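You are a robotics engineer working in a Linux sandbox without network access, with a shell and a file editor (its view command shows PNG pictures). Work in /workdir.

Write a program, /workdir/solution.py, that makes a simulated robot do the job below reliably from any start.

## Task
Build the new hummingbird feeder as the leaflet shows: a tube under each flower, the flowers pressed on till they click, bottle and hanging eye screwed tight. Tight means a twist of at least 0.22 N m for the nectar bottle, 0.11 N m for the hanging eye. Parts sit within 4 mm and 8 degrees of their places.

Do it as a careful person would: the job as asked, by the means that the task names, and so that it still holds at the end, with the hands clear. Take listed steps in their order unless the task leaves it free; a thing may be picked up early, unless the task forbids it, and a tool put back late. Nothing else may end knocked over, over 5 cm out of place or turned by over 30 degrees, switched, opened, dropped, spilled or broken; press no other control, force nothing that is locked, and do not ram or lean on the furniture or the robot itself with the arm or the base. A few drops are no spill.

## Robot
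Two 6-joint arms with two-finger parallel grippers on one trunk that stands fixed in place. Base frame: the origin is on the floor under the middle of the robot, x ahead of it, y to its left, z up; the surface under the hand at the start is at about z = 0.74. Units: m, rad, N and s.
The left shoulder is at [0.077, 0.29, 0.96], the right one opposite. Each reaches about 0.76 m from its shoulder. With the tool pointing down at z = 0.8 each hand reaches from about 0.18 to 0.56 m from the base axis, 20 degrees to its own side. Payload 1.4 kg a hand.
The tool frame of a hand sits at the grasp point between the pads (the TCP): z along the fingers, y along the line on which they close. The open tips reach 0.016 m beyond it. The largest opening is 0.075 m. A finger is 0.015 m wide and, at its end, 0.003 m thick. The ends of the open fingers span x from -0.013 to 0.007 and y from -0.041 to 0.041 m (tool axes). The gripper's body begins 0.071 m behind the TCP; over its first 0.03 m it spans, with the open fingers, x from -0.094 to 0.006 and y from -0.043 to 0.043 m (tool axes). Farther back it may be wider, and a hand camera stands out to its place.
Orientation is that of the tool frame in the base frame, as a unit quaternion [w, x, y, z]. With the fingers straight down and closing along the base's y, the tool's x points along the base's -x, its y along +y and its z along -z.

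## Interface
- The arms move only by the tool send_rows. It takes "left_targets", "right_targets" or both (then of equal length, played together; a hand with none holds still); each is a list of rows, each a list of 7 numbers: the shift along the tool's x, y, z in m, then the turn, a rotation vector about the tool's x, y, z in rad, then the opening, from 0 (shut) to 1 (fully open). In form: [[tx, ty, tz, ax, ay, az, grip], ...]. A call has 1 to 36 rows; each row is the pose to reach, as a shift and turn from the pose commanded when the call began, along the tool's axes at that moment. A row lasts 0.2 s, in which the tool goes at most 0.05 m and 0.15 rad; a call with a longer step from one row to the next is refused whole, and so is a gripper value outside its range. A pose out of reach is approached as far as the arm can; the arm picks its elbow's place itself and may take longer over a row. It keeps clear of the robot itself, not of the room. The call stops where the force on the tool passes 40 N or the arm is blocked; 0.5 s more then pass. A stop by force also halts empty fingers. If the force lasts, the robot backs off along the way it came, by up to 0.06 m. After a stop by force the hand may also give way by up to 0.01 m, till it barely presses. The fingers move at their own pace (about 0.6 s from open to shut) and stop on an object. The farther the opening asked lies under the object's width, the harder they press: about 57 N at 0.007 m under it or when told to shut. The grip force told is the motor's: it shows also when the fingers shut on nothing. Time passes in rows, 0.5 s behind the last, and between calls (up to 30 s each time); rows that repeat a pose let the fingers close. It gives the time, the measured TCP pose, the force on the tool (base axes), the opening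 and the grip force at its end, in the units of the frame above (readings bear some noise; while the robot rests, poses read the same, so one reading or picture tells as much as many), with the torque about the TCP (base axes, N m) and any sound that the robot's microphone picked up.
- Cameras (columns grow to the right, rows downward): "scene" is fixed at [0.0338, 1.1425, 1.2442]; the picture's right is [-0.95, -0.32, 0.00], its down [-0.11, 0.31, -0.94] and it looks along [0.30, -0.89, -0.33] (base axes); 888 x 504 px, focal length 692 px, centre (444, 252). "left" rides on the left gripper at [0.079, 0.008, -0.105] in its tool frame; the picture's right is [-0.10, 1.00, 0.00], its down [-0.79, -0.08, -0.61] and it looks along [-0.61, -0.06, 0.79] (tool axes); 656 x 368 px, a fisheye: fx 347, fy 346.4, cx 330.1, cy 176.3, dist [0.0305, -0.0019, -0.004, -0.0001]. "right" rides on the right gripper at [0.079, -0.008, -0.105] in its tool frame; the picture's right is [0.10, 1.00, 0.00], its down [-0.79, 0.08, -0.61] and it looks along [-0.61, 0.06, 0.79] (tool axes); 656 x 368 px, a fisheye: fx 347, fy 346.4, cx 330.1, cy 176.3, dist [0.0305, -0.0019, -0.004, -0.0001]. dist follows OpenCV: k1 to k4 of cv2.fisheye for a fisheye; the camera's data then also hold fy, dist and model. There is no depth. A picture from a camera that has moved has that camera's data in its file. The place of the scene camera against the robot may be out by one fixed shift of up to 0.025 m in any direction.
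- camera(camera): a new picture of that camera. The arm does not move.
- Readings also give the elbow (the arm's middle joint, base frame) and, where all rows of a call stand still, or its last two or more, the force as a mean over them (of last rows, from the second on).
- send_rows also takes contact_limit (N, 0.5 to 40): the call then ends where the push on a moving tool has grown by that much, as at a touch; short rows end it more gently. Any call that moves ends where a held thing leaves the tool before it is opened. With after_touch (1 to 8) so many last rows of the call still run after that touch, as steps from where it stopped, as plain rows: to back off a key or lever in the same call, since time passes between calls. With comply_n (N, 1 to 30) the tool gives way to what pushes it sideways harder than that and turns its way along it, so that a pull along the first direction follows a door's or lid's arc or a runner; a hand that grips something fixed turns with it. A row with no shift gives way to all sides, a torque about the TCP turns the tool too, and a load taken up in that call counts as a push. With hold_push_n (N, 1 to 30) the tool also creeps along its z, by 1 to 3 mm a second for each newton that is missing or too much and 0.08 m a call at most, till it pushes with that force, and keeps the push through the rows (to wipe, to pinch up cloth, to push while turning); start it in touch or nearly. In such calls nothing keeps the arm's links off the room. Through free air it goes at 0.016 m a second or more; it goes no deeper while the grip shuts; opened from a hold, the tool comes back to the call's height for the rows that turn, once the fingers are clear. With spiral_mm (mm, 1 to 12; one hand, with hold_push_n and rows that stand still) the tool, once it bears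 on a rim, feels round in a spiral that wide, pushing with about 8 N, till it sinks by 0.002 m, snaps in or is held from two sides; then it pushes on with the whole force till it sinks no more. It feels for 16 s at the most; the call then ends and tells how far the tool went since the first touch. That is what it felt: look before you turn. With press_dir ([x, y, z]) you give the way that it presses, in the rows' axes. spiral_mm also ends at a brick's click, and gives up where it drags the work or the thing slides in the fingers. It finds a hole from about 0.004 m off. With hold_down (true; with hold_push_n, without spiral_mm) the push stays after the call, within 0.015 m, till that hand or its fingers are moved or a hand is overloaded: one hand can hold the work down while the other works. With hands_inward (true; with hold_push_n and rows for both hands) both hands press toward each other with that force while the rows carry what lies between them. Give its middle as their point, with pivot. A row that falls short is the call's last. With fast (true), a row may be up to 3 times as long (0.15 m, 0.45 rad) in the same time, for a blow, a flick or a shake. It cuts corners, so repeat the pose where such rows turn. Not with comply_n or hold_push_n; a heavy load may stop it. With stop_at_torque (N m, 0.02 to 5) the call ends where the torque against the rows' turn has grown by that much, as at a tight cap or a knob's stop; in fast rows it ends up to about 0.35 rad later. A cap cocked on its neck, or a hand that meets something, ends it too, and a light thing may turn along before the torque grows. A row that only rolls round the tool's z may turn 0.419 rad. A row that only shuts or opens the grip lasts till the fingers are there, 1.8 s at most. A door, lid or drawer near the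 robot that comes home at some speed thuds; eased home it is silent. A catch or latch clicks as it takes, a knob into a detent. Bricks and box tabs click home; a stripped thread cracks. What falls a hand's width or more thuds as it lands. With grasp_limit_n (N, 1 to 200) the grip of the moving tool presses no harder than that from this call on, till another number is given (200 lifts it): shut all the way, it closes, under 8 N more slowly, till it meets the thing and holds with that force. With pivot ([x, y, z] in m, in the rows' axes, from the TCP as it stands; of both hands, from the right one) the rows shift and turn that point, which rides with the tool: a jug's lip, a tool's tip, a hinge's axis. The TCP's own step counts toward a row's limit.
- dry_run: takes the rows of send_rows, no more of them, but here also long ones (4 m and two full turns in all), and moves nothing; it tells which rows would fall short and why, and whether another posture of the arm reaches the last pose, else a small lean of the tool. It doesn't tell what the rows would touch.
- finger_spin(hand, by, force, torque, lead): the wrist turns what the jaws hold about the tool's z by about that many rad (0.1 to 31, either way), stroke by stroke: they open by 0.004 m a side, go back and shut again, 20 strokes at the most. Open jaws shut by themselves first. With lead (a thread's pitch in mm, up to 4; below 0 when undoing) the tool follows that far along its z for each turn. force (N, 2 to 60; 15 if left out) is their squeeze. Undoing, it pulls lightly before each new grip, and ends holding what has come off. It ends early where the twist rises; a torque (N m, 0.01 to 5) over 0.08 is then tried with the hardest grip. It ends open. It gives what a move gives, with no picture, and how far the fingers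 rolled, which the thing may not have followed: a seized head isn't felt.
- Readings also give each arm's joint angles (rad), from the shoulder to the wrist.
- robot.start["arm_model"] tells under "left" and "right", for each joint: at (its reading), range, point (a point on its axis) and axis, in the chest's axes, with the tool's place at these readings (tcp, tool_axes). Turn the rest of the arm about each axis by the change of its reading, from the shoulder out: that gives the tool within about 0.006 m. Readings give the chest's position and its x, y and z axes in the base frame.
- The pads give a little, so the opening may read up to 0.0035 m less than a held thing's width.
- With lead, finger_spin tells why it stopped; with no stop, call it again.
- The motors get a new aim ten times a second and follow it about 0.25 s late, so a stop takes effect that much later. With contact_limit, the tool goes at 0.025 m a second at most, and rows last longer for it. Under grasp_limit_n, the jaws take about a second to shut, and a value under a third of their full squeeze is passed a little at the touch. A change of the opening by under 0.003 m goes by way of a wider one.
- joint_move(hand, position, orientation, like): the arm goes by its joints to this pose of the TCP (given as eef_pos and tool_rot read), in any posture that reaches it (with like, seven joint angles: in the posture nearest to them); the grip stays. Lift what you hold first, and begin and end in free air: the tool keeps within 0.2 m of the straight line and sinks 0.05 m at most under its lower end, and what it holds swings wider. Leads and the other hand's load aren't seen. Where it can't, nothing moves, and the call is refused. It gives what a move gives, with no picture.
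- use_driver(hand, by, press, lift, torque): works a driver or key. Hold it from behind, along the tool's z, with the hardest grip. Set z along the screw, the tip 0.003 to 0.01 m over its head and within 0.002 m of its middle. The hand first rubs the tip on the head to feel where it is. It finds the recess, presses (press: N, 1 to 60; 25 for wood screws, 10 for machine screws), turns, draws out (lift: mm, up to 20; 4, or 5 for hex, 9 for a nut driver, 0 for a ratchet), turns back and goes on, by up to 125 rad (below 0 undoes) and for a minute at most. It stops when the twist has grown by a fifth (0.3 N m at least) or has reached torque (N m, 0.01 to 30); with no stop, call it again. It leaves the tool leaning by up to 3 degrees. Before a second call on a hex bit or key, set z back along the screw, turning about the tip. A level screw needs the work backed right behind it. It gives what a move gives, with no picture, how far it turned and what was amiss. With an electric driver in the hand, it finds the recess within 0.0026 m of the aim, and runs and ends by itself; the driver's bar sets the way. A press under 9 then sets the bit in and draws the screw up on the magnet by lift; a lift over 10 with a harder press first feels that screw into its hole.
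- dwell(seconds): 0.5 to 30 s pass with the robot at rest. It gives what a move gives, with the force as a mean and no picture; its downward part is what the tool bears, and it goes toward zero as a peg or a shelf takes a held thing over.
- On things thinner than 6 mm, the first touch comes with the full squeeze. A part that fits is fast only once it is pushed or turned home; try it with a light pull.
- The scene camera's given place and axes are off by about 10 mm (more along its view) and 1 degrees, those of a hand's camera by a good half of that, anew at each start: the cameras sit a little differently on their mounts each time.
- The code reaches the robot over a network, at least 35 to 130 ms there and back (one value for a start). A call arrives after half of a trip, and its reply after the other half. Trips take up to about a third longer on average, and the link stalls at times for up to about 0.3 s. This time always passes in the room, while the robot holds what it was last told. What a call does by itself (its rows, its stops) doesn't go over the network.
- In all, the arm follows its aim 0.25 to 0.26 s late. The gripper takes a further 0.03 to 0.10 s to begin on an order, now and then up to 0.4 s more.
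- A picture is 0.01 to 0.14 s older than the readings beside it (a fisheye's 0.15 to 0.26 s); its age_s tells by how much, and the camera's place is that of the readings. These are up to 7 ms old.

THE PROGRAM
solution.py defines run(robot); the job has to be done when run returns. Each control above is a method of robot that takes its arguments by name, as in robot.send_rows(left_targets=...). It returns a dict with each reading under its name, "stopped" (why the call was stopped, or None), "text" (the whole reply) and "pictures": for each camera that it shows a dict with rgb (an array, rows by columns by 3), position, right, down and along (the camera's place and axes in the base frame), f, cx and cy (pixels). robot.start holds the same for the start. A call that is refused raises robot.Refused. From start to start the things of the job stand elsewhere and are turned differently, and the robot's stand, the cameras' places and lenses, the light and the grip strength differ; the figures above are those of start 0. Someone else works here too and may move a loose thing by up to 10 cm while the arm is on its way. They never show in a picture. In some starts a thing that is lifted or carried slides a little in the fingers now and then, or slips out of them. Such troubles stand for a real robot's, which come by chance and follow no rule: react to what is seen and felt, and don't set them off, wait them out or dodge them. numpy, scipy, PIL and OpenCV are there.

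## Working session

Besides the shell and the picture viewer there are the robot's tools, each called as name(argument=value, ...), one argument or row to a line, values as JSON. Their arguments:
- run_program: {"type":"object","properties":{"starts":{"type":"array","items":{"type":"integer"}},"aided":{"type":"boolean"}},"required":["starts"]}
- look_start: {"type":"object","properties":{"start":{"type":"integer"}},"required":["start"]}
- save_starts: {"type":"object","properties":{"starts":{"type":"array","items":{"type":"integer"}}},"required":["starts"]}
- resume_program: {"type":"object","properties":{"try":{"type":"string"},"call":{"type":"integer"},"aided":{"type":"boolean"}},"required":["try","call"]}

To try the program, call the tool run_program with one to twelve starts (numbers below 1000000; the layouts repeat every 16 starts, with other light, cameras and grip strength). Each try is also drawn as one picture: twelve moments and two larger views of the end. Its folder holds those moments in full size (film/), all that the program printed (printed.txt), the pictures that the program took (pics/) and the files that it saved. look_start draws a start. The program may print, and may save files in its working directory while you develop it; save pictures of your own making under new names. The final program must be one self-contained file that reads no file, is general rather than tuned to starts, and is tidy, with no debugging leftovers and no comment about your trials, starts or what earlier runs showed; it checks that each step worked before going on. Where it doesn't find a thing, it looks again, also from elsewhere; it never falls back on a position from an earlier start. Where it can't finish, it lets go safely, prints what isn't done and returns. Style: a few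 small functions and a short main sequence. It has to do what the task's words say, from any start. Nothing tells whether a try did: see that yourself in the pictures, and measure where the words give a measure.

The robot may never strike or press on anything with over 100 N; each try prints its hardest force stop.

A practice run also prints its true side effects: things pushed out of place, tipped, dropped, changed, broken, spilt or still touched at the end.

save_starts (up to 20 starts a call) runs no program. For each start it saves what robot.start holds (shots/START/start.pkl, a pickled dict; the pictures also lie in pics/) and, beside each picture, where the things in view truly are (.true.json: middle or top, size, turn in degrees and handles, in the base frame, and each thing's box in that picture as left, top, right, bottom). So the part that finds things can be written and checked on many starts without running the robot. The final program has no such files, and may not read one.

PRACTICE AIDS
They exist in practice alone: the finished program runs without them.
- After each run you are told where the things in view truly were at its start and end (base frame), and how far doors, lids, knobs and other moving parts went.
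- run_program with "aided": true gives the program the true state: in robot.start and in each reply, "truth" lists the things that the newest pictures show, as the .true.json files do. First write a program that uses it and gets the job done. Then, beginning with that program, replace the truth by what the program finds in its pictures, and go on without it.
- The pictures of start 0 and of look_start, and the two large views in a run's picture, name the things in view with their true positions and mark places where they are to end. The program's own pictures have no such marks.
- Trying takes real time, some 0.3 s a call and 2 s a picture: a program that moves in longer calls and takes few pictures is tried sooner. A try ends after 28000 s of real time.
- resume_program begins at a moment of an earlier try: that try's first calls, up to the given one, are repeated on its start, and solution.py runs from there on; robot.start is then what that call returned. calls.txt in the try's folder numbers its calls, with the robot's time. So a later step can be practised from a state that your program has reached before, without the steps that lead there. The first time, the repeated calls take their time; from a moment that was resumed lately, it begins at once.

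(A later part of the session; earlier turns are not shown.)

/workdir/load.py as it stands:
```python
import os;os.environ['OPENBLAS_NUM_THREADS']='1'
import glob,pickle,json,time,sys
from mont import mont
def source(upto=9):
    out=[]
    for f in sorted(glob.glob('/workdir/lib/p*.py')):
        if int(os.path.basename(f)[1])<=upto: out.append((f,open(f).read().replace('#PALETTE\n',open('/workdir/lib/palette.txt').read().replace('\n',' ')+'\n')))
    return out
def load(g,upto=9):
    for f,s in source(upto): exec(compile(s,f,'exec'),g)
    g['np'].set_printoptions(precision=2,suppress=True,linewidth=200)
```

```bash
cd /workdir; cat lib/p1_base.py lib/p3_camera.py lib/dbg.py
```

```text
"""Builds the hummingbird feeder with two arms, guided by the hand cameras."""
from collections import namedtuple
from contextlib import suppress
from itertools import product

import cv2
import numpy as np
from numpy import pi
from numpy.linalg import inv, norm
from scipy.spatial.transform import Rotation

cv2.setNumThreads(1)

# ---------------------------------------------------------------- geometry

TABLE_Z = 0.74
FULL_OPENING = 0.075
MM = 0.001


def rot(vector):
    return cv2.Rodrigues(np.array(vector, float))[0]


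def rotvec(R):
    return Rotation.from_matrix(R[..., :3, :3]).as_rotvec()


def pose(position=(0, 0, 0), R=np.eye(3)):
    T = np.eye(4)
    T[:3, :3], T[:3, 3] = R, position
    return T


def at(x=0.0, y=0.0, z=0.0):
    return pose((x, y, z))


def turn(x=0.0, y=0.0, z=0.0):
    return pose(R=rot((x, y, z)))


def apply(T, points):
    """Points (n, 3) through one pose or a stack of poses."""
    return np.asarray(points) @ np.swapaxes(T[..., :3, :3], -1, -2) + T[..., None, :3, 3]


def unit(v):
    return v / np.maximum(norm(v, axis=-1, keepdims=True), 1e-12)


def skew(v):
    return np.cross(np.eye(3), np.asarray(v)[..., None, :])


def wrap(angle, period=2 * pi):
    return (angle + period / 2) % period - period / 2


def heading(T):
    """The turn of a pose about the vertical."""
    return np.arctan2(T[1, 0] - T[0, 1], T[0, 0] + T[1, 1])


def upright(T):
    return at(*T[:3, 3]) @ turn(z=heading(T))


def lean(T):
    return np.arccos(np.clip(T[2, 2], -1, 1))


# ---------------------------------------------------------------- kinematics

SHOULDER = {'left': np.array([0.06, 0.3, 0.96]), 'right': np.array([0.06, -0.3, 0.96])}
AXES = np.array([[0, 0, 1], [0, 1, 0], [0, 1, 0], [0, 1, 0], [0, 0, -1], [1, 0, 0]], float)
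LINKS = np.array([[0.02, 0, 0], [0, 0, 0.264], [0.245, 0, 0.06], [0.074, 0, 0], [0, 0, 0], [0.1663, 0, -0.044]])
Q_LOW = np.array([-2.58, -1.536, 0.035, -1.536, -1.536, -2.059])
Q_HIGH = np.array([2.58, 2.059, 3.054, 1.536, 1.536, 2.059])
FLANGE = rot((0, pi / 2, 0))
DOWN = turn(y=pi)


def chain(side, q):
    """The tool's pose, and a point and the direction of each joint's axis."""
    p, R, points, axes = SHOULDER[side], np.eye(3), [], []
    for axis, angle, link in zip(AXES, q - np.array([0, 0, pi / 2, 0, 0, 0]), LINKS):
        points.append(p)
        axes.append(R @ axis)
        R = R @ rot(axis * angle)
        p = p + R @ link
    return pose(p, R @ FLANGE), np.array(points), np.array(axes)


def forward(side, q):
    return chain(side, q)[0]


def jacobian(side, q, point):
    """Shift of a point that rides with the tool, and the tool's turn, for each joint."""
    _, points, axes = chain(side, q)
    return np.vstack([np.cross(axes, point - points).T, axes.T])


def inverse(side, T):
    """Joint angles for one tool pose or a stack; NaN where it is too far."""
    R = T[..., :3, :3] @ FLANGE.T
    x, y, z = np.moveaxis(T[..., :3, 3] - R @ LINKS[5] - SHOULDER[side], -1, 0)
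    swing = np.arctan2(y, x)
    c, s = np.cos(swing)[..., None], np.sin(swing)[..., None]
    ahead, aside = c * R[..., 0, :] + s * R[..., 1, :], c * R[..., 1, :] - s * R[..., 0, :]
    pitch = np.arctan2(-R[..., 2, 0], ahead[..., 0])
    r = np.hypot(x, y) - LINKS[0, 0] - LINKS[3, 0] * np.cos(pitch)
    z = z + LINKS[3, 0] * np.sin(pitch)
    upper, fore = norm(LINKS[1:3], axis=1)
    bend = (r * r + z * z - upper ** 2 - fore ** 2) / (2 * upper * fore)
    bend = np.arccos(np.where(abs(bend) <= 1, bend, np.nan))
    shoulder = np.arctan2(r, z) - np.arctan2(fore * np.sin(bend), upper + fore * np.cos(bend))
    elbow = bend + np.arctan2(LINKS[2, 2], LINKS[2, 0])
    return np.stack([swing, shoulder, elbow, pitch - shoulder - elbow + pi / 2,
                     -np.arcsin(np.clip(aside[..., 0], -1, 1)), np.arctan2(-aside[..., 2], aside[..., 1])], -1)


def slack(q):
    """How far the joints are from their nearest limit."""
    return np.nan_to_num(np.minimum(q - Q_LOW, Q_HIGH - q).min(-1), nan=-1.0)


def read_joints(reply, side):
    """The joint readings, sharpened by the less noisy reading of the tool's pose."""
    q = np.array(reply[side + '_joint angles'], float)[[0, 1, 3, 4, 5, 6]] - [0, 0, 0, 0, pi / 2, 0]
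    if side == 'left':
        q[[0, 4, 5]] *= -1
    T = forward(side, q)
    R = Rotation.from_quat(np.roll(reply[side + '_tool_rot'], -1)).as_matrix()
    error = np.r_[reply[side + '_eef_pos'] - T[:3, 3], rotvec(R @ T[:3, :3].T)]
    weight = np.repeat([7.0, 0.6], 3)
    J = jacobian(side, q, T[:3, 3]) * weight[:, None]
    return q + np.linalg.solve(J.T @ J + np.eye(6), J.T @ (error * weight))
# ---------------------------------------------------------------- pictures

SIZE, CENTRE, FOCAL = np.array([656, 368]), np.array([330.1, 176.3]), np.array([347.0, 346.4])
FISHEYE = np.poly1d([-0.0001, -0.004, -0.0019, 0.0305, 1])
MOUNT = {side: at(0.0795, 0.008 * sign, -0.1055) @ turn(z=0.098 * sign) @ turn(y=-0.6585) @ turn(z=pi / 2)
         for side, sign in (('left', 1), ('right', -1))}

# Colours relative to the table's: mean (redness, blueness, brightness) and the lower triangle of the spread.
PALETTE = [
#PALETTE
]
SHADES_LOW, SHADES_STEP, SHADES = np.array([-2.8, -3.6, -2.2]), np.array([0.1, 0.1, 0.12]), (62, 62, 28)
Contour = namedtuple('Contour', 'points normals inside outside')
Match = namedtuple('Match', 'twist weight pull quality')


def project(points):
    r = np.maximum(np.hypot(points[..., 0], points[..., 1]), 1e-9)
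    angle = np.minimum(np.arctan2(r, points[..., 2]), 1.6)
    return points[..., :2] * (angle * FISHEYE(angle ** 2) / r)[..., None] * FOCAL + CENTRE


def pixel_rays(pixels):
    m = (pixels - CENTRE) / FOCAL
    angle = r = norm(m, axis=-1, keepdims=True)
    for _ in range(4):
        angle = r / FISHEYE(angle ** 2)
    return np.concatenate([unit(m) * np.sin(angle), np.cos(angle)], -1)


def in_frame(pixels, border=4):
    return ((pixels > border) & (pixels < SIZE - 1 - border)).all(-1)


def colour_densities():
    """How likely each shade is under each colour."""
    shades = np.indices(SHADES).reshape(3, -1).T * SHADES_STEP + SHADES_LOW
    density = np.zeros((HIDDEN + 1, len(shades)), 'f')
    for colour, mean, triangle in PALETTE:
        spread = np.zeros((3, 3))
        spread[np.tril_indices(3)] = triangle
        distance = (((shades - mean) @ inv(spread).T) ** 2).sum(1)
        density[colour] += (1 + distance / 12) ** -7.5 / spread.diagonal().prod()
    return density


DENSITY = colour_densities()


def relative_shades(rgb):
    """Redness, blueness and brightness of each pixel against the table around it."""
    light = np.log(cv2.GaussianBlur(rgb, (0, 0), 0.6) + 8)
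    small = cv2.resize(light, None, fx=1 / 8, fy=1 / 8, interpolation=cv2.INTER_NEAREST)
    red, green, blue = small.transpose(2, 0, 1)
    table = (blue - red > 0.085) & (blue - red < 0.6) & (blue > green + 0.02) & (green > np.percentile(green, 75) - 0.4)
    weighted = np.dstack([small, np.ones_like(red)]) * (table[..., None] + np.float32(1e-4))
    around = cv2.GaussianBlur(weighted, (0, 0), 8) + 0.3 * weighted.mean((0, 1))
    red, green, blue = cv2.split(light - cv2.resize(around[..., :3] / around[..., 3:], tuple(SIZE)))
    return np.arcsinh((red - green) / 0.15), np.arcsinh((blue - green) / 0.15), np.maximum(np.maximum(red, green), blue)


class Picture:
    """A hand camera's picture, with the means to find outlines of known colours in it."""

    def __init__(self, rgb):
        self.rgb = np.asarray(rgb, 'f')
        cells = [((plane - low) / step + 0.5).astype(int)
                 for plane, low, step in zip(relative_shades(self.rgb), SHADES_LOW, SHADES_STEP)]
        self.shade = np.ravel_multi_index(cells, SHADES, mode='clip')

    def belief(self, pixels, colour, rival):
        """How surely the pixels have the colour rather than the rival's or the table's."""
        x, y = np.moveaxis(np.clip(pixels + 0.5, 0, SIZE - 1).astype(int), -1, 0)
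        shade = self.shade[y, x]
        own = DENSITY[colour, shade]
        return own / (own + DENSITY[rival, shade] + 0.3 * DENSITY[TABLE, shade] + 0.03)

    def mask(self, colours, odds):
        """Where one of the colours is that many times as likely as any other."""
        own, other = DENSITY[list(colours)].max(0), np.delete(DENSITY, colours, 0).max(0)
        return ((own > odds * other) & (own > DENSITY[TABLE] * (TABLE not in colours) + 0.03))[self.shade].astype(np.uint8)

    def likeness(self, mesh, T):
        """How well the colours agree where each of the poses T would show the mesh."""
        dots, quads = apply(T, mesh.dots[:200]), mesh.dot_quads[:200]
        front = (mesh.normals[quads] @ T[:, :3, :3].transpose(0, 2, 1) * dots).sum(2) < 0
        colours = mesh.colours[quads]
        weight = front / np.sqrt(np.bincount(colours)[colours])
        return (self.belief(project(dots), colours, WHITE * (colours != WHITE)) * weight).sum(1) / weight.sum(1)

    def edge_offsets(self, pixels, contour, reach):
        """How far along its normal the true edge lies from each pixel, and how clearly it shows (0 to 1)."""
        normals = contour.normals[:, None]
        steps = np.arange(-reach - 3, reach + 4)
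        belief = self.belief(pixels[:, None] + normals * steps[:, None], contour.inside[:, None], contour.outside[:, None])
        drop = np.lib.stride_tricks.sliding_window_view(belief, 7, 1) @ [0.25, 0.4, 0.35, 0, -0.35, -0.4, -0.25]
        offsets = steps[3 + (drop - 0.03 * abs(steps[3:-3])).argmax(1)].astype(float)
        fine = np.arange(-2.5, 2.6, 0.5)
        for _ in range(2):
            where = (pixels[:, None] + normals * (offsets[:, None] + fine)[..., None]).astype('f')
            strip = cv2.remap(self.rgb, where, None, cv2.INTER_LINEAR, borderMode=cv2.BORDER_REPLICATE)
            change = strip[:, -3:].mean(1) - strip[:, :3].mean(1)
            slope = np.maximum((np.diff(strip, axis=1) * change[:, None]).sum(2), 0) ** 2 + 1e-9
            offsets += slope @ (fine[1:] - 0.25) / slope.sum(1)
        contrast = norm(change, axis=1) / norm(strip.mean(1), axis=1)
        return offsets, (drop.max(1) > 0.35) * np.clip(contrast * 10 - 0.6, 0, 1)

    def seek(self, pixels, flow, contour, root):
        """The twist, among many drawn from the expected spread, that lays the contour best on its colours."""
        some = slice(None, None, len(pixels) // 60 + 1)
        pixels, flow, (_, normals, inside, outside) = pixels[some], flow[some] @ root, (a[some] for a in contour)
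        spread = np.sqrt((flow ** 2).sum((1, 2)).mean())
        draws = np.random.default_rng(0).normal(size=(int(np.clip(8 * spread ** 2, 60, 900)), 6))
        best, draws[0] = np.zeros(6), 0
        for tries in (draws * 1.3, draws[:150] * 0.4, draws[:100] * 0.15):
            tries = tries + best
            moved = pixels + (flow @ tries.T).transpose(2, 0, 1)
            score = self.belief(moved - 2 * normals, inside, outside) - self.belief(moved + 2 * normals, inside, outside)
            best = tries[(score.mean(1) - 0.004 * (tries ** 2).sum(1)).argmax()]
        return root @ best

    def match(self, contour, T, camera, covariance):
        """Fit the contour of a body at pose T to the picture; twists are about the base's origin."""
        points, view = apply(T, contour.points), inv(camera)
        pixels = project(apply(view, points))
        flow = np.stack([project(apply(view, points + d)) - pixels for d in np.eye(3) * 1e-6], -1) / 1e-6
        flow = np.concatenate([flow, -flow @ skew(points)], -1)
        J = np.c_[(flow * contour.normals[..., None]).sum(1), contour.normals, np.ones(len(points))]
        values, vectors = np.linalg.eigh(covariance)
        twist = self.seek(pixels, flow, contour, vectors * np.sqrt(np.maximum(values, 0)))
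        for reach, sigma in ((5, 2.0), (3, 1.0), (2, 0.6)):
            offsets, found = self.edge_offsets(pixels + flow @ twist, contour, reach)
            weights = found / (sigma ** 2 + offsets ** 2) / (1.5 + len(points) / 100)
            H, g = J.T @ (J * weights[:, None]), J.T @ (weights * (offsets + J[:, :6] @ twist))
            common = H[:6, 6:] @ inv(H[6:, 6:] + np.diag([1 / 0.2 ** 2, 1 / 0.2 ** 2, 1 / 0.25 ** 2]))
            weight, pull = H[:6, :6] - common @ H[6:, :6], g[:6] - common @ g[6:]
            twist = covariance @ np.linalg.solve(np.eye(6) + weight @ covariance, pull)
        return Match(twist, weight, pull, np.mean(found * np.exp(-(offsets / 1.5) ** 2)))


def cast(scene, pixels):
    """Index of the nearest (mesh, pose) under each pixel, its depth and its colour."""
    rays = pixel_rays(pixels)
    hits = np.array([mesh.cast(T, rays) for mesh, T in scene])
    nearest = hits[:, 0].argmin(0)
    depth, colour = hits[nearest, :, np.arange(len(rays))].T
    return np.where(depth < 9, nearest, -1), depth, np.where(depth < 9, colour, TABLE).astype(int)


def contours(wanted, others=()):
    """The visible contour of each wanted (mesh, pose in the camera), in the mesh's frame."""
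    samples = []
    for k, (mesh, T) in enumerate(wanted):
        points, along = mesh.contour(T)
        keep = in_frame(project(apply(T, points)))
        samples.append((np.full(keep.sum(), k), points[keep], apply(T, points[keep]), along[keep] @ T[:3, :3].T))
    owner, points, seen, along = map(np.concatenate, zip(*samples))
    pixels, distance = project(seen), norm(seen, axis=1)
    normals = unit(project(seen + along * 1e-5) - pixels)[:, ::-1] * [1, -1]
    probes = np.vstack([pixels + normals * step for step in (-2, -0.3, 0.3, 2)])
    body, depth, colour = (a.reshape(4, -1) for a in cast([*wanted, *others], probes))
    own = (body[1:3] == owner) & (abs(depth[1:3] - distance) < 0.008) & (colour[1:3] < SHADE)
    flip = own[1] & ~own[0]
    normals[flip], colour[:, flip] = -normals[flip], colour[::-1, flip]
    good = (own.any(0) & (colour[0] == colour[1]) & (colour[2] == colour[3]) & (colour[1] != colour[2])
            & (colour[2] != HIDDEN) & (depth[1:3].min(0) > distance - 0.008))
    return [Contour(*(a[good & (owner == k)] for a in (points, normals, colour[0], colour[3])))
            for k in range(len(wanted))]
def overlay(world,hand,rgb,sc=1.5):
    im=cv2.resize(np.asarray(rgb,np.uint8)[:,:,::-1],None,fx=sc,fy=sc,interpolation=cv2.INTER_CUBIC)
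    B=world.in_view(hand);S=world.scene(hand,B)
    for b,(m,T),c in zip(B,S,contours(S)):
        uv=project(apply(T,c.points))
        for u in uv: cv2.circle(im,tuple((((u+.5)*sc-.5)*4).round().astype(int)),3,(0,255,0) if b.seen else (255,0,255),-1,cv2.LINE_AA,2)
        if len(uv) and b.kind in KINDS: cv2.putText(im,b.kind[:2]+'%d'%(getattr(b,'q',0)*100),tuple((uv.max(0)*sc).astype(int)),0,0.4,(0,0,0),1,cv2.LINE_AA)
    return im
_follow=World.follow
def follow(self,picture,hand,body,contour):
    m=_follow(self,picture,hand,body,contour);body.q=m.quality;return m
World.follow=follow
def describe(b):
    T=b.pose();return '%s(%.0f %.0f %.0f l%.0f h%.0f c%d)'%(b.kind,*b.middle()*1000,np.degrees(lean(T)),np.degrees(heading(T)),b.credit)
class G: t=0;calls=0;log=None;n=0;rec=None;world=None;last=None
def fmt(a):
    if isinstance(a,(float,np.floating)): return '%.1f'%(a*1000)
    if isinstance(a,np.ndarray): return '['+' '.join('%.1f'%(x*1000) for x in a.ravel())+']'
    return str(a)
def note(*a):
    if G.log is None: G.log=open('log.txt','w')
    print('%d t%.0f'%(G.calls,G.t),*map(fmt,a),file=G.log,flush=True)
class Spy:
    def __init__(s,robot): s.r=robot;s.start=robot.start;s.Refused=robot.Refused;s.known=set(robot.start)|{'stopped','text','pictures','truth'}
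    def __getattr__(s,name):
        def call(**k):
            G.calls+=1;o=getattr(s.r,name)(**k);G.t=o.get('t',G.t)
            if 't' in o: G.last=o
            if 'truth' in o: G.truth=o['truth']
            x={a:b for a,b in o.items() if a not in s.known and 'mean' not in a and 'allow' not in a and a!='taken'}
            if x or o.get('stopped'): note('  reply',name,o.get('stopped') or '',x)
            return o
        return call
if 'Builder' in globals():
    _look=Arm.look
    def look(self,*a,**k):
        rgb=_look(self,*a,**k);h=self.hand
        if G.rec is None: G.rec=open('rec.pkl','wb')
        pickle.dump(dict(call=G.calls,side=self.side,q=h.q,err=h.error.copy(),hand=h.T,w=h.width,cam=h.camera.pose(),truth=getattr(G,'truth',None),B=[(b.kind,b.pose(),b.seen,id(b)) for b in self.world.in_view(h)],Q=[getattr(b,'q',0) for b in self.world.in_view(h)]),G.rec);G.rec.flush()
        return rgb
    Arm.look=look
    _send=Arm.send
    def send(self,*a,**k):
        o=_send(self,*a,**k);s=self.side
        with open('moves.pkl','ab') as f: pickle.dump((G.calls,s,self.command,self.hand.q,np.r_[o[s+'_wrist_force'],o[s+'_ft_torque']],self.sag.copy(),sys._getframe(1).f_code.co_name,np.array(a[0])),f)
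        return o
    Arm.send=send
    _pick=Builder.pick
    def pick(self,plan):
        body=plan.body;note('PICK',describe(body),plan.side,'tilt %.0f w%.0f o%.0f cost %.1f'%(np.degrees(plan.grasp.tilt),plan.grasp.width*1000,plan.opening*1000,plan.cost))
        arm=_pick(self,plan)
        note('  held w',arm.hand.width,body.T[:3,3],'q%.2f'%body.q);return arm
    Builder.pick=pick
def checkpoint(b,kind): save(b,kind)
def guarded(f):
    def run(robot):
        try: f(Spy(robot))
        except Exception:
            import traceback;note('CRASH',traceback.format_exc())
        note('cpu %.0f'%time.process_time())
    return run
def save(b,name):
    r=b.robot
    for o in (b,*b.arms.values()): o.robot=None
    import types;m=sys.modules.setdefault('dev',types.ModuleType('dev'))
    for c in (Builder,Arm,World,Hand,Body,Mesh): c.__module__='dev';setattr(m,c.__name__,c)
    M={x:x.mesh for x in b.world.members if isinstance(x,Body)}
    for x in M: x.mesh=None
    pickle.dump(b,open(f'state_{G.calls:04d}_{name}.pkl','wb'))
    for x in M: x.mesh=M[x]
    for o in (b,*b.arms.values()): o.robot=r
def restore(f,robot=None):
    import types;m=sys.modules.setdefault('dev',types.ModuleType('dev'))
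    for c in (Builder,Arm,World,Hand,Body,Mesh): setattr(m,c.__name__,c)
    f=sorted(glob.glob('/workdir/runs/'+f))[-1];b=pickle.load(open(f,'rb'));G.calls=int(os.path.basename(f)[6:10])
    for x in b.world.members:
        if isinstance(x,Body): x.mesh=MESH.get(x.kind);x.fast=getattr(x,'fast',bool(x.parent));x.quality=0
    for o in (b,*b.arms.values()): o.robot=robot;o.heard='';o.last_place=getattr(o,'last_place',WORKPLACE)
    return b
```

```bash
cd /workdir; cat lib/p2_shapes.py; cat view.py fake.py; cat lib/palette.txt
```

```text
# ---------------------------------------------------------------- shapes (drawn in mm)

TABLE, WHITE, RED, YELLOW, GREEN, BLACK, BLUE, NAVY, BRASS, WOOD, GREY, GLASS, STEEL, SHADE, HIDDEN = range(15)
FIVE = [turn(z=k * 2 * pi / 5) for k in range(5)]


def arc(r, start=0.0, end=2 * pi, n=24):
    a = np.linspace(start, end, n, endpoint=abs(end - start) < 2 * pi)
    return np.c_[np.cos(a), np.sin(a)] * np.reshape(r, (-1, 1))


def rect(x0, x1, half):
    return np.array([[x0, -half], [x1, -half], [x1, half], [x0, half]], float)


def loft(colours, levels, T=np.eye(4)):
    """A surface through (outline, height) levels, with one colour or one for each band."""
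    rings = np.array([np.c_[outline, np.full(len(outline), z)] for outline, z in levels])
    return np.broadcast_to(colours, len(levels) - 1), apply(T, rings)


def lathe(colours, profile, T=np.eye(4), n=24):
    return loft(colours, [(arc(r, n=n), z) for r, z in profile], T)


def slab(colour, outline, bottom, top, T=np.eye(4), hole=None):
    """A prism, with a dark hole in its top if one is given."""
    middle = outline * 0 + (outline if hole is None else hole).mean(0)
    levels = [(middle, bottom), (outline, bottom), (outline, top)]
    if hole is None:
        return loft(colour, levels + [(middle, top)], T)
    return loft([colour] * 3 + [SHADE], levels + [(hole, top), (middle, top)], T)


def basin_pieces():
    lip = np.vstack([arc(77.5, 0.16, 1.097, 8), arc(73.5, 1.097, 0.16, 8)])
    return [lathe([SHADE, SHADE, WHITE, WHITE, WHITE, WHITE],
                  [(0, 0), (60, 0), (72.6, 13), (78, 28), (65.8, 28), (60, 5), (0, 5)], n=50),
            slab(WHITE, arc(9), 0, 65),
            *[slab(WHITE, rect(68, 112.7, 10.9), 0, 20.5, T, rect(100.4, 107.3, 6.5)) for T in FIVE],
            *[slab(WHITE, lip, 28, 34, T) for T in FIVE]]


def cover_pieces():
    edge = np.array([[30], [45], [58]]) * [np.cos(pi / 5), -np.sin(pi / 5)]
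    half = np.vstack([[[15, -1]], arc(15, -pi / 5, 0, 1), edge, arc(71.4, -pi / 5, -0.136, 5), [[79.3, -9.7]]])
    sector = np.vstack([half, [[79.3, 0]], half[::-1] * [1, -1]])
    hole = unit(sector - [50, 0]) * 5 + [50, 0]
    return [slab(RED, sector, 0, 3, T, hole) for T in FIVE] + [slab(RED, arc(18.8), 0, 22, hole=arc(10.5))]


def flower_pieces():
    a = wrap(np.arange(40) * pi / 20, 2 * pi / 5)
    petals = arc(9.2 * np.cos(a) + np.sqrt(6.8 ** 2 - (9.2 * np.sin(a)) ** 2), n=40)
    rings = [(arc(r, n=40), z) for r, z in ((0, 0), (7.5, 0), (11.2, 0), (11.2, 12.5))]
    return [loft([SHADE] + [YELLOW] * 5 + [RED],
                 rings + [(petals, 12.5), (petals, 18), (arc(3.8, n=40), 18), (petals * 0, 18.5)])]


def finger_pieces(sign):
    levels = [(-60, -90, 2, 25.74), (-47.88, -69.91, 1.8, 22.76), (-11.38, -29.31, 0.85, 7.58),
              (1.96, -17.19, 0.06, 5.18), (15.59, -5.05, 0.07, 2.77), (15.59, 6, 1, 1)]
    return [loft(GREY, [(np.array([[back, inner], [6, inner], [6, outer], [back, inner + 1]])[::sign] * [1, sign], z)
                        for z, back, inner, outer in levels])]


PIECES = {
    'basin': basin_pieces(),
    'cover': cover_pieces(),
    'flower': flower_pieces(),
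    'tube': [lathe(WHITE, [(0, 0), (2.8, 0), (4.45, 1.8), (4.45, 20), (7.15, 20.5), (7.15, 31.5), (0, 31.7)], n=20)],
    'perch': [slab(GREEN, rect(-2.5, 2.5, 6.15), 0, 36),
              slab(GREEN, arc(3.85, n=16), -28, 28, at(z=37.4) @ turn(x=pi / 2))],
    'ring': [lathe(BLACK, [(14, 0), (17.9, 0), (17.9, 6.8), (10.25, 6.8), (10.25, 0), (14, 0)])],
    'bottle': [lathe([RED] * 3 + [GLASS] * 4 + [RED] * 2 + [STEEL] * 2,
                     [(0, 0), (16, 0), (16, 14), (15.4, 14), (28, 33), (28, 91.5), (22, 97.5), (19.5, 97.5),
                      (19.5, 100), (2.8, 100), (2.8, 134.5), (0, 134.5)])],
    'moat': [lathe([BLUE, NAVY, BLUE, NAVY, NAVY, NAVY, BLUE, NAVY],
                   [(3.7, 0), (22.1, 0), (25.8, 23.4), (22.3, 23.4), (19, 3), (6.9, 3), (6.9, 26.5), (3.7, 26.5), (3.7, 0)])],
    'eye': [lathe(BRASS, [(0, 0), (7.4, 0), (7.4, 12), (0, 12)], n=16),
            lathe(BRASS, np.vstack([arc(2.5, n=10), arc(2.5, n=10)[:2]]) + [11.6, 0], at(z=26.3) @ turn(x=pi / 2))],
    'rack': [slab(WOOD, rect(-22, 22, 115.6), 0, 17.5)],
    'board': [slab(WOOD, rect(-34.8, 34.8, 74.3), 0, 11)],
    'finger': finger_pieces(1),
    'thumb': finger_pieces(-1),
    'palm': [slab(HIDDEN, rect(-94, 9, 70), -100, -56)],
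}


class Mesh:
    """Coloured quads, the edges between them, and dots spread over the surface."""

    def __init__(self, pieces):
        corners, quads, colours, edges = [], [], [], []
        for colour, rings in pieces:
            levels, n = rings.shape[:2]
            a = sum(map(len, corners)) + np.arange(levels * n).reshape(-1, n)
            f = sum(map(len, quads)) + np.arange((levels - 1) * n).reshape(-1, n)
            b = np.roll(a, -1, 1)
            corners.append(rings.reshape(-1, 3) * MM)
            quads.append(np.stack([a[:-1], b[:-1], b[1:], a[1:]], -1).reshape(-1, 4))
            colours.append(np.repeat(colour, n))
            edges.append(np.stack([a[1:-1], b[1:-1], f[:-1], f[1:]], -1).reshape(-1, 4))
            edges.append(np.stack([a[:-1], a[1:], np.roll(f, 1, 1), f], -1).reshape(-1, 4))
        self.corners, self.quads, self.colours, self.edges = map(np.concatenate, (corners, quads, colours, edges))
        q = self.corners[self.quads]
        self.normals, self.centres = np.cross(q[:, 2] - q[:, 0], q[:, 3] - q[:, 1]), q.mean(1)
        self.middle = (self.corners.min(0) + self.corners.max(0)) / 2 * [0, 0, 1]
        self.radius = norm(self.corners - self.middle, axis=1).max()
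        area, rng = norm(self.normals, axis=1), np.random.default_rng(0)
        quad = rng.choice(len(q), 20000, p=area / area.sum())
        u, v = np.clip(rng.uniform(-0.15, 1.15, (2, len(quad), 1)), 0, 1)
        dots = (q[quad, 0] * u + q[quad, 1] * (1 - u)) * v + (q[quad, 3] * u + q[quad, 2] * (1 - u)) * (1 - v)
        thinned = np.sort(np.unique(dots // min(0.005, self.radius / 6), axis=0, return_index=True)[1])
        self.dots, self.dot_quads = dots[thinned], quad[thinned]

    def facing(self, T):
        """Which quads face a camera that sees the mesh at pose T."""
        return ((self.centres + T[:3, 3] @ T[:3, :3]) * self.normals).sum(1) < -1e-15

    def cast(self, T, rays):
        """Depth and colour where the camera's rays meet the mesh."""
        depth, colour = np.full(len(rays), np.inf), np.zeros(len(rays))
        V = apply(T, self.corners)
        axis = unit(V.mean(0))
        near, front = np.flatnonzero(rays @ axis >= (unit(V) @ axis).min()), self.facing(T)
        if len(near) and front.any():
            a, b, c = V[np.vstack([self.quads[front][:, :3], self.quads[front][:, [0, 2, 3]]])].transpose(1, 0, 2)
            sides = np.cross([b, c, a], [c, a, b])
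            volume = (a * sides[0]).sum(1)
            real = volume < -1e-15
            u, v, w = rays[near].astype('f') @ (sides[:, real] / volume[real, None]).astype('f').transpose(0, 2, 1)
            nearness = (u + v + w) * (np.minimum(np.minimum(u, v), w) >= -1e-3)
            depth[near] = 1 / np.maximum(nearness.max(1), 1e-9)
            colour[near] = np.tile(self.colours[front], 2)[real][nearness.argmax(1)]
        return depth, colour

    def contour(self, T):
        """Evenly spread points on silhouettes and colour borders, and the edges' directions there."""
        front, (i, j, f, g) = self.facing(T), self.edges.T
        chosen = (front[f] != front[g]) | (front[f] & (self.colours[f] != self.colours[g]))
        a, b = self.corners[i[chosen]], self.corners[j[chosen]]
        ends = np.r_[0, np.cumsum(np.minimum(norm(project(apply(T, a)) - project(apply(T, b)), axis=1), 300))]
        step = np.clip(np.sqrt(ends[-1]) / 7, 2, 8)
        where = np.interp(np.arange(step / 2, ends[-1], step), ends, np.arange(len(ends)))
        a, b = a[where.astype(int)], b[where.astype(int)]
        return a + (b - a) * (where % 1)[:, None], unit(b - a)


MESH = {kind: Mesh(pieces) for kind, pieces in PIECES.items()}
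# view.py run cols scale [x0 y0 x1 y1] -- calls   (a-b ranges allowed; prefix r = raw)
from load import *
load(globals(),4);exec(open('lib/dbg.py').read())
def records(d):
    f=open(d+'/rec.pkl','rb');R=[]
    while 1:
        try: R.append(pickle.load(f))
        except Exception: break
    P=[p for p in sorted(glob.glob(d+'/pics/*.png'),key=lambda p:int(os.path.basename(p).split('_')[0])) if '/000_' not in p and 'scene' not in p]
    for r,p in zip(R,P[len(P)-len(R):] if not glob.glob(d+"/pics/000_*") else P): r['file']=p
    return R
def draw(r,sc,box,raw=False):
    im=cv2.resize(cv2.imread(r['file']),None,fx=sc,fy=sc,interpolation=cv2.INTER_CUBIC);S=[(MESH[k],inv(r['cam'])@T) for k,T,_,_ in r['B']]
    for b,q,(m,T),c in zip(r['B'],r['Q'],S,contours(S)) if not raw else ():
        uv=project(apply(T,c.points))
        for u in uv: cv2.circle(im,tuple((((u+.5)*sc-.5)*4).round().astype(int)),2,(0,255,0) if b[2] else (255,0,255),-1,cv2.LINE_AA,2)
        if len(uv) and b[0] in KINDS: cv2.putText(im,b[0][:2]+'%d'%(q*100),tuple((uv[uv[:,0].argmax()]*sc).astype(int)),0,0.4,(0,0,0),1,cv2.LINE_AA)
    x0,y0,x1,y1=(int(v*sc) for v in box);return im[y0:y1,x0:x1]
if __name__=='__main__':
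    a=sys.argv;k=a.index('--');d=sorted(glob.glob(f'runs/{a[1]}*'))[0];R=records(d);box=list(map(int,a[4:k])) or (0,0,656,330);ims=[];lab=[]
    for x in a[k+1:]:
        raw=x[0]=='r';x=x.lstrip('r')
        sel=[r for r in R if int(x.split('-')[0])<=r['call']<=int(x.split('-')[1])] if '-' in x else [min(R,key=lambda r:abs(r['call']-int(x)))]
        ims+=[draw(r,float(a[3]),box,raw) for r in sel];lab+=['%d%s'%(r['call'],r['side'][0]) for r in sel]
    mont(ims,int(a[2]),'v/m.png',1,lab)
# offline logic test: ideal robot, everything seen where it is thought to be.  fake.py STATE kinds...
from load import *
load(globals());exec(open('lib/dbg.py').read())
os.makedirs('/tmp/fk',exist_ok=True);os.chdir('/tmp/fk');G.log=sys.stdout
def checkpoint(*a): pass
_note=note
def note(*a):
    if not a[0].startswith('  ') or os.environ.get('V'): _note(*a)
def send(self,C,**o):
    G.calls+=1;G.t=time.process_time();assert np.isfinite(C).all()
    n=sys._getframe(1);name=n.f_code.co_name;h=self.hand;q=h.q;w=self.opening;r={'stopped':None,self.side+'_ft_torque':[0,0,0]}
    if name=='follow':
        P=n.f_locals['path'];q=P[-1]
        if slack(P).min()<0: _note('limit',sys._getframe(2).f_code.co_name,sys._getframe(3).f_code.co_name)
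        if n.f_locals['twist']: r[self.side+'_ft_torque'][2]=1
        if o:
            b=self.load;b.turned=getattr(b,'turned',0)+abs(P[-1,5]-P[0,5]);r['stopped']=b.turned>19 and 'torque'
    if name=='flick': q=q+n.f_locals['wanted']
    if w==0: w=G.w
    self.command=q;h.moved(q,w);self.heard+='snap';return r
def look(self,search=()):
    for b in self.world.things(): b.seen=True;b.q=b.quality=1
_g=Builder.grasp
def grasp(self,arm,plan): G.w=plan.grasp.width;_g(self,arm,plan)
Arm.send,Arm.look,Builder.grasp=send,look,grasp
World.probe=World.discover=lambda *a:None
if __name__=='__main__':
    b=restore(sys.argv[1]);build(b,sys.argv[2:] or PLACES)
    (TABLE, (0.08, -0.06, -0.14), (0.18, -0.11, 0.15, -0.01, -0.01, 0.17)),
    (WHITE, (0.7, -0.64, -0.04), (0.15, -0.12, 0.14, 0.04, 0.01, 0.19)),
    (WHITE, (0.8, -0.72, 0.42), (0.11, -0.06, 0.11, 0.04, -0.01, 0.15)),
    (RED, (2.59, -0.94, 0.32), (0.14, -0.11, 0.15, 0.03, -0.03, 0.1)),
    (YELLOW, (1.36, -2.6, 0.38), (0.17, -0.04, 0.22, -0.08, -0.09, 0.19)),
    (GREEN, (-1.13, -2.0, -0.15), (0.29, 0.05, 0.17, -0.08, 0.05, 0.17)),
    (BLACK, (0.71, -0.5, -0.74), (0.16, -0.12, 0.15, 0.07, -0.03, 0.2)),
    (BLUE, (-1.0, 1.1, -0.05), (0.35, -0.2, 0.16, 0.0, 0.0, 0.15)),
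    (NAVY, (-1.22, 1.31, -0.6), (0.35, -0.2, 0.16, 0.0, 0.0, 0.25)),
    (BRASS, (1.39, -2.18, 0.0), (0.16, -0.13, 0.18, 0.05, -0.06, 0.25)),
    (WOOD, (1.4, -1.66, 0.17), (0.16, -0.07, 0.18, 0.0, -0.06, 0.22)),
    (GREY, (0.79, -0.44, -0.49), (0.22, -0.16, 0.18, 0.08, -0.01, 0.2)),
    (GLASS, (0.66, -0.53, 0.39), (0.26, -0.07, 0.14, 0.03, -0.05, 0.11)),
    (STEEL, (0.95, -0.74, 0.23), (0.25, -0.04, 0.15, -0.07, -0.05, 0.26)),
    (SHADE, (2.29, -0.5, -0.38), (0.46, -0.23, 0.2, 0.05, 0.04, 0.21)),
    (RED, (2.5, -0.8, 0.0), (0.25, -0.15, 0.2, 0.0, 0.0, 0.2)),
    (SHADE, (0.6, -0.6, -0.6), (0.35, -0.2, 0.25, 0.0, 0.0, 0.25)),
```

```bash
cd /workdir; head -60 runs/018_start45/log.txt | cut -c1-200; python view.py 018_start45 3 0.9 -- 21-70
```

```text
20 t51 SURVEY {} basin(399 -76 773 l0 h1 c2) bottle(351 -360 806 l38 h-149 c2)
20 t51 PICK cover(533 174 751 l0 h1 c2) left tilt 14 w38 o57 cost 0.5
35 t79   held w 36.8 [3.9 0.0 22.9] q0.79
39 t86 MISHAP the basin does not show where it was
68 t136 PICK cover(517 31 751 l0 h-30 c2) left tilt 14 w38 o57 cost 0.5
69 t141   reply send_rows  {'heard': 'thud, thud'}
70 t141 MISHAP the cover does not show where it was
85 t190 PICK cover(387 180 751 l0 h55 c1) left tilt 14 w38 o57 cost 0.5
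87 t196 MISHAP the cover does not show where it was
102 t244 PICK cover(395 180 751 l0 h55 c1) left tilt 14 w38 o57 cost 0.5
104 t249 MISHAP the cover does not show where it was
119 t297 PICK cover(395 180 751 l0 h-16 c1) left tilt 14 w38 o57 cost 0.5
121 t302 MISHAP the cover does not show where it was
136 t350 PICK cover(395 180 751 l0 h55 c1) left tilt 14 w38 o57 cost 0.5
138 t355 MISHAP the cover does not show where it was
153 t403 PICK cover(395 180 751 l0 h56 c1) left tilt 14 w38 o57 cost 0.5
155 t408 MISHAP the cover does not show where it was
170 t456 PICK cover(395 180 751 l0 h-17 c1) left tilt 14 w38 o57 cost 0.5
172 t461 MISHAP the cover does not show where it was
187 t509 PICK cover(395 180 751 l0 h56 c1) left tilt 14 w38 o57 cost 0.5
189 t514 MISHAP the cover does not show where it was
204 t562 PICK cover(395 180 751 l0 h-16 c1) left tilt 14 w38 o57 cost 0.5
206 t567 MISHAP the cover does not show where it was
221 t614 PICK cover(395 180 751 l0 h55 c1) left tilt 14 w38 o57 cost 0.5
223 t620 MISHAP the cover does not show where it was
223 t620 HOPELESS cover it failed too often
223 t620 HOPELESS tube there is no seat for a tube
223 t620 HOPELESS flower there is no seat for a flower
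223 t620 PICK perch(310 -279 765 l0 h91 c2) right tilt 7 w8 o27 cost 0.1
237 t642   held w 6.6 [3.9 0.3 46.5] q0.87
247 t655   down 8.5 [1.1 0.5 8.2]
248 t656   down 0 [1.2 0.5 -3.5]
249 t656   seen [1.5 1.1 -3.0] 4.1 True
253 t661   after [1.6 0.8 -3.5] 12.8 q0.97
253 t661 PICK perch(313 -463 764 l0 h91 c2) right tilt 7 w8 o27 cost 0.1
263 t676   held w 7.1 [3.8 0.2 44.8] q0.88
276 t695   down 8.5 [-0.5 2.3 13.2]
277 t702   stirred [-0.9 2.2 12.9]
284 t708   down 8.5 [0.4 1.7 7.5]
285 t710   down 0 [0.9 1.4 -2.3]
286 t710   seen [1.2 1.6 -2.9] 2.9 True
290 t715   after [0.5 1.8 -3.6] 8.0 q0.95
290 t715 PICK perch(313 -417 765 l0 h91 c2) right tilt 7 w56 o75 cost 0.8
301 t733   held w 55.1 [1.8 -0.3 45.8] q0.90
312 t751   down 8.5 [-0.2 0.4 14.2]
313 t759   stirred [-0.5 -0.1 14.1]
324 t770   down 8.5 [0.8 0.8 8.2]
325 t772   down 0 [0.5 0.6 -1.7]
326 t772   seen [1.3 0.9 -1.5] 4.3 True
330 t776   after [1.3 0.9 -2.9] 4.9 q0.86
330 t776 HOPELESS perch no hand can get at the perch
330 t776 PICK ring(263 374 743 l0 h-1 c2) left tilt 14 w36 o55 cost 0.8
346 t810 MISHAP the ring does not show where it was
354 t836 PICK ring(263 374 743 l0 h-1 c1) left tilt 14 w36 o55 cost 0.8
361 t852 MISHAP the ring does not show where it was
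369 t878 PICK ring(263 374 743 l0 h-2 c1) left tilt 14 w36 o55 cost 0.8
379 t897 MISHAP the ring does not show where it was
387 t922 PICK ring(263 374 743 l0 h1 c1) left tilt 14 w36 o55 cost 0.8
396 t941 MISHAP the ring does not show where it was
404 t966 PICK ring(263 375 743 l0 h1 c1) left tilt 14 w36 o55 cost 0.8
```

View /workdir/v/m.png

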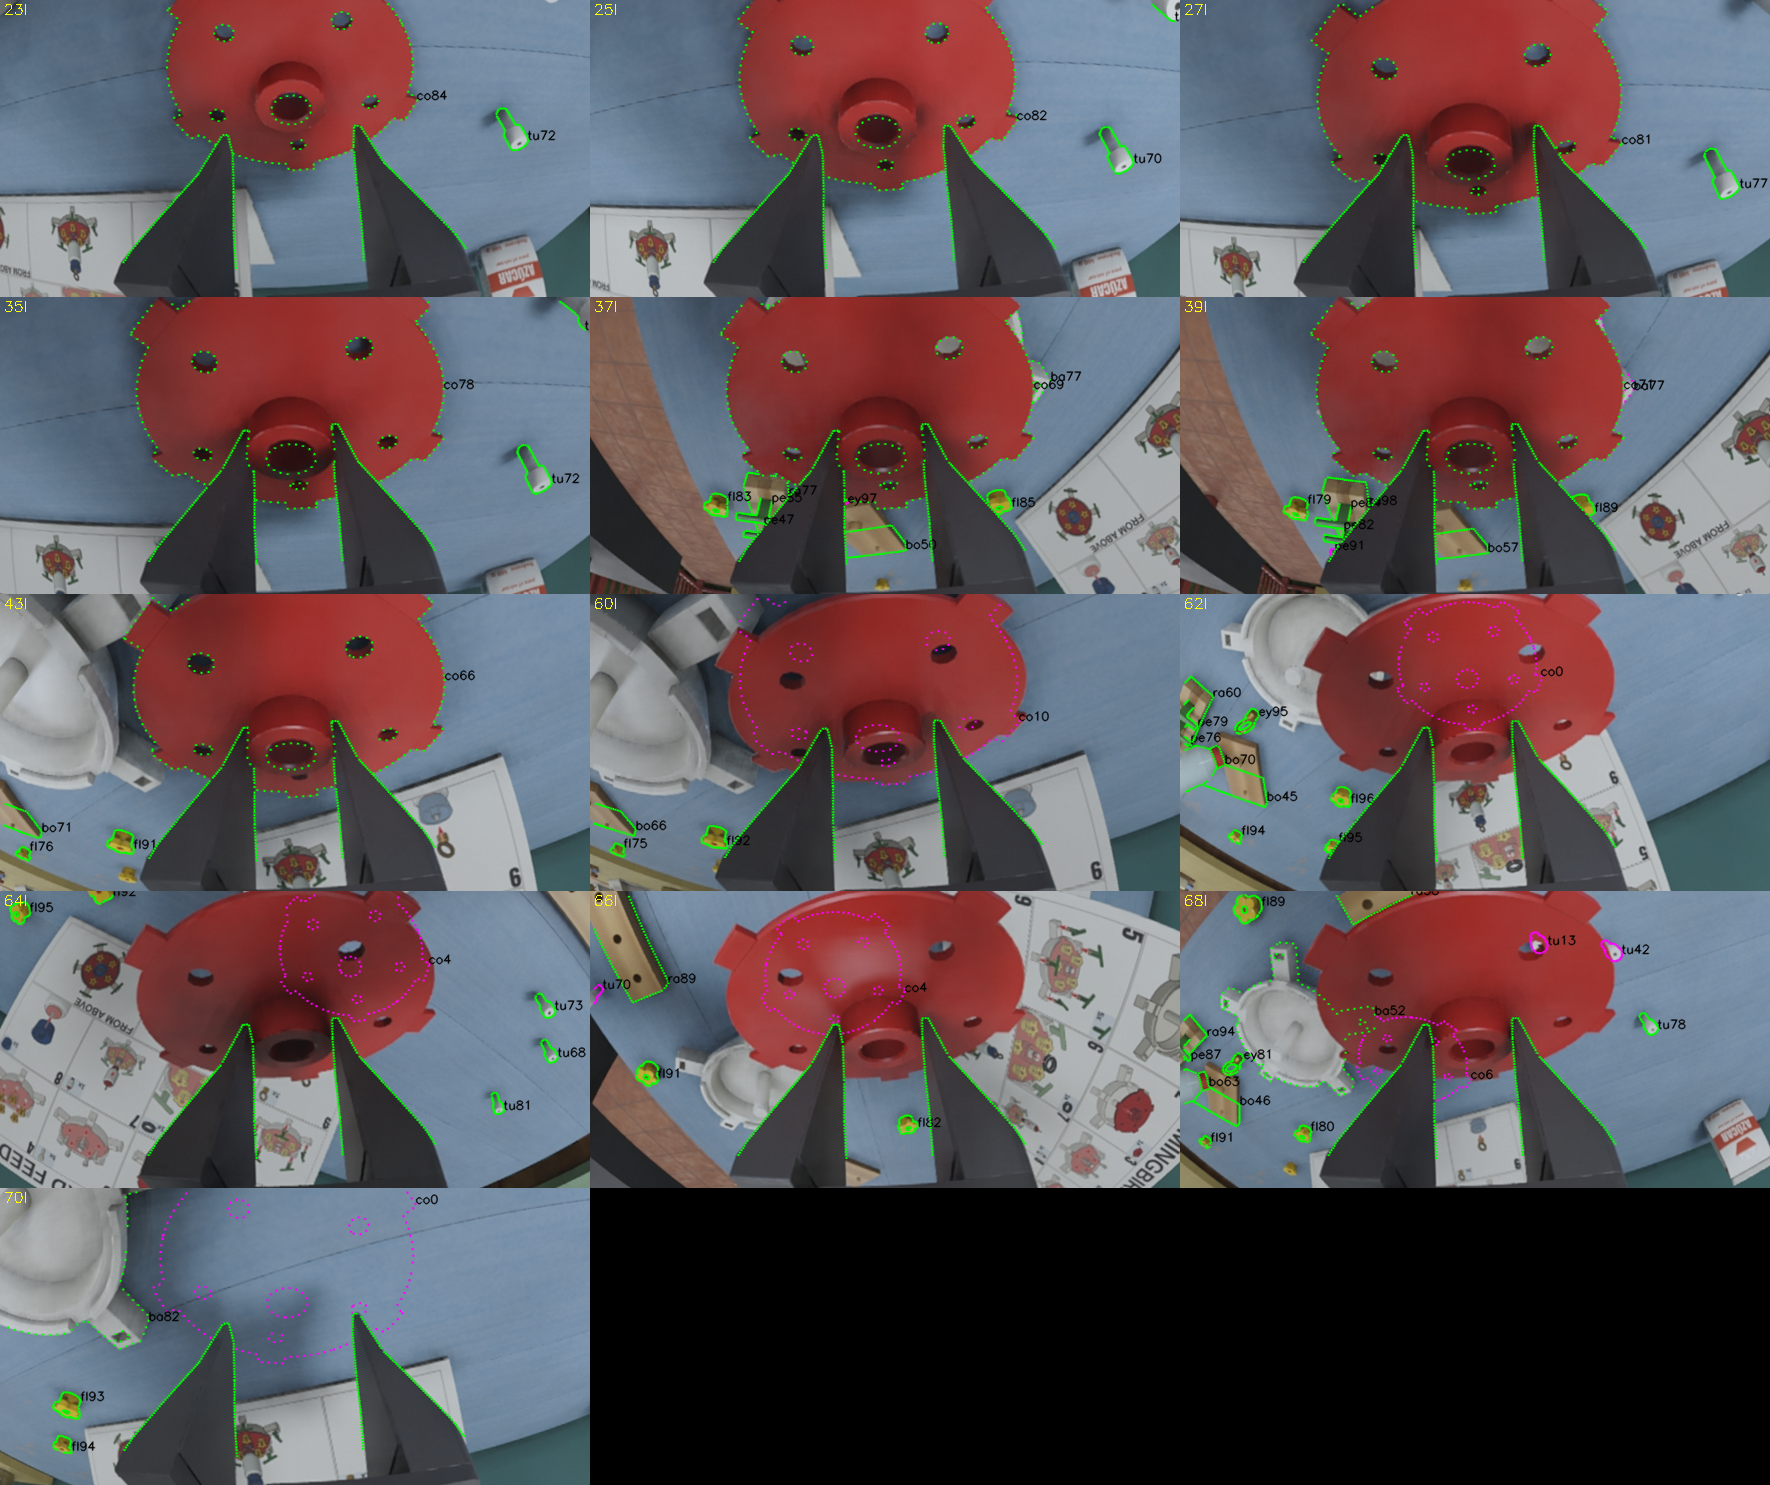

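```bash
cd /workdir; for d in runs/018_start*; do echo "$d $(tail -1 $d/log.txt) pics $(ls $d/pics/*.png | wc -l) $(stat -c %y $d/log.txt | cut -c12-19) $(stat -c %y $(ls $d/state_*|head -1) | cut -c12-19)"; done; du -sh runs; df -h /workdir | tail -1; nproc; ls runs/018_start41 | head -50 | tr '\n' ' '
```

```text
runs/018_start32 1169 t1990 cpu 76 pics 367 19:09:56 17:56:52
runs/018_start33 1692 t2757 cpu 108 pics 514 19:36:13 17:58:44
runs/018_start34 2406 t3906 cpu 138 pics 696 20:03:50 17:57:50
runs/018_start35 2765 t4543 cpu 161 pics 815 20:23:03 17:58:43
runs/018_start36 1918 t3737 cpu 85 pics 519 19:41:50 17:58:44
runs/018_start38 2042 t4282 cpu 124 pics 632 19:47:55 17:56:52
runs/018_start39 2232 t3820 cpu 135 pics 676 19:43:32 17:57:45
runs/018_start40 1342 t2233 cpu 81 pics 415 19:19:27 17:56:53
runs/018_start41 1406 t2275 cpu 84 pics 432 19:26:28 17:58:30
runs/018_start42 1390 t2239 cpu 104 pics 442 19:16:29 17:57:50
runs/018_start43 948 t1786 cpu 69 pics 300 18:47:07 17:56:46
runs/018_start45 1347 t3169 cpu 97 pics 476 19:14:57 17:57:53
2.8G	runs
/dev/vda        252G  4.7G   77G   6% /
2
calls.txt film film.png log.txt moves.pkl pics printed.txt rec.pkl solution.py state_0020_cover.pkl state_0020_survey.pkl state_0030_cover.pkl state_0067_tube.pkl state_0095_tube.pkl state_0136_tube.pkl state_0167_tube.pkl state_0224_tube.pkl state_0333_tube.pkl state_0428_flower.pkl state_0456_flower.pkl state_0489_flower.pkl state_0525_flower.pkl state_0558_flower.pkl state_0610_perch.pkl state_0662_perch.pkl state_0694_perch.pkl state_0750_perch.pkl state_0784_perch.pkl state_0811_perch.pkl state_0925_perch.pkl state_0961_ring.pkl state_0993_bottle.pkl state_1031_bottle.pkl state_1045_bottle.pkl state_1060_bottle.pkl state_1076_bottle.pkl state_1090_bottle.pkl state_1103_bottle.pkl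 state_1124_moat.pkl state_1154_eye.pkl state_1215_eye.pkl state_1231_eye.pkl state_1244_eye.pkl state_1256_eye.pkl state_1283_eye.pkl state_1296_eye.pkl state_1310_eye.pkl state_1323_eye.pkl state_1337_eye.pkl state_1351_eye.pkl 
```

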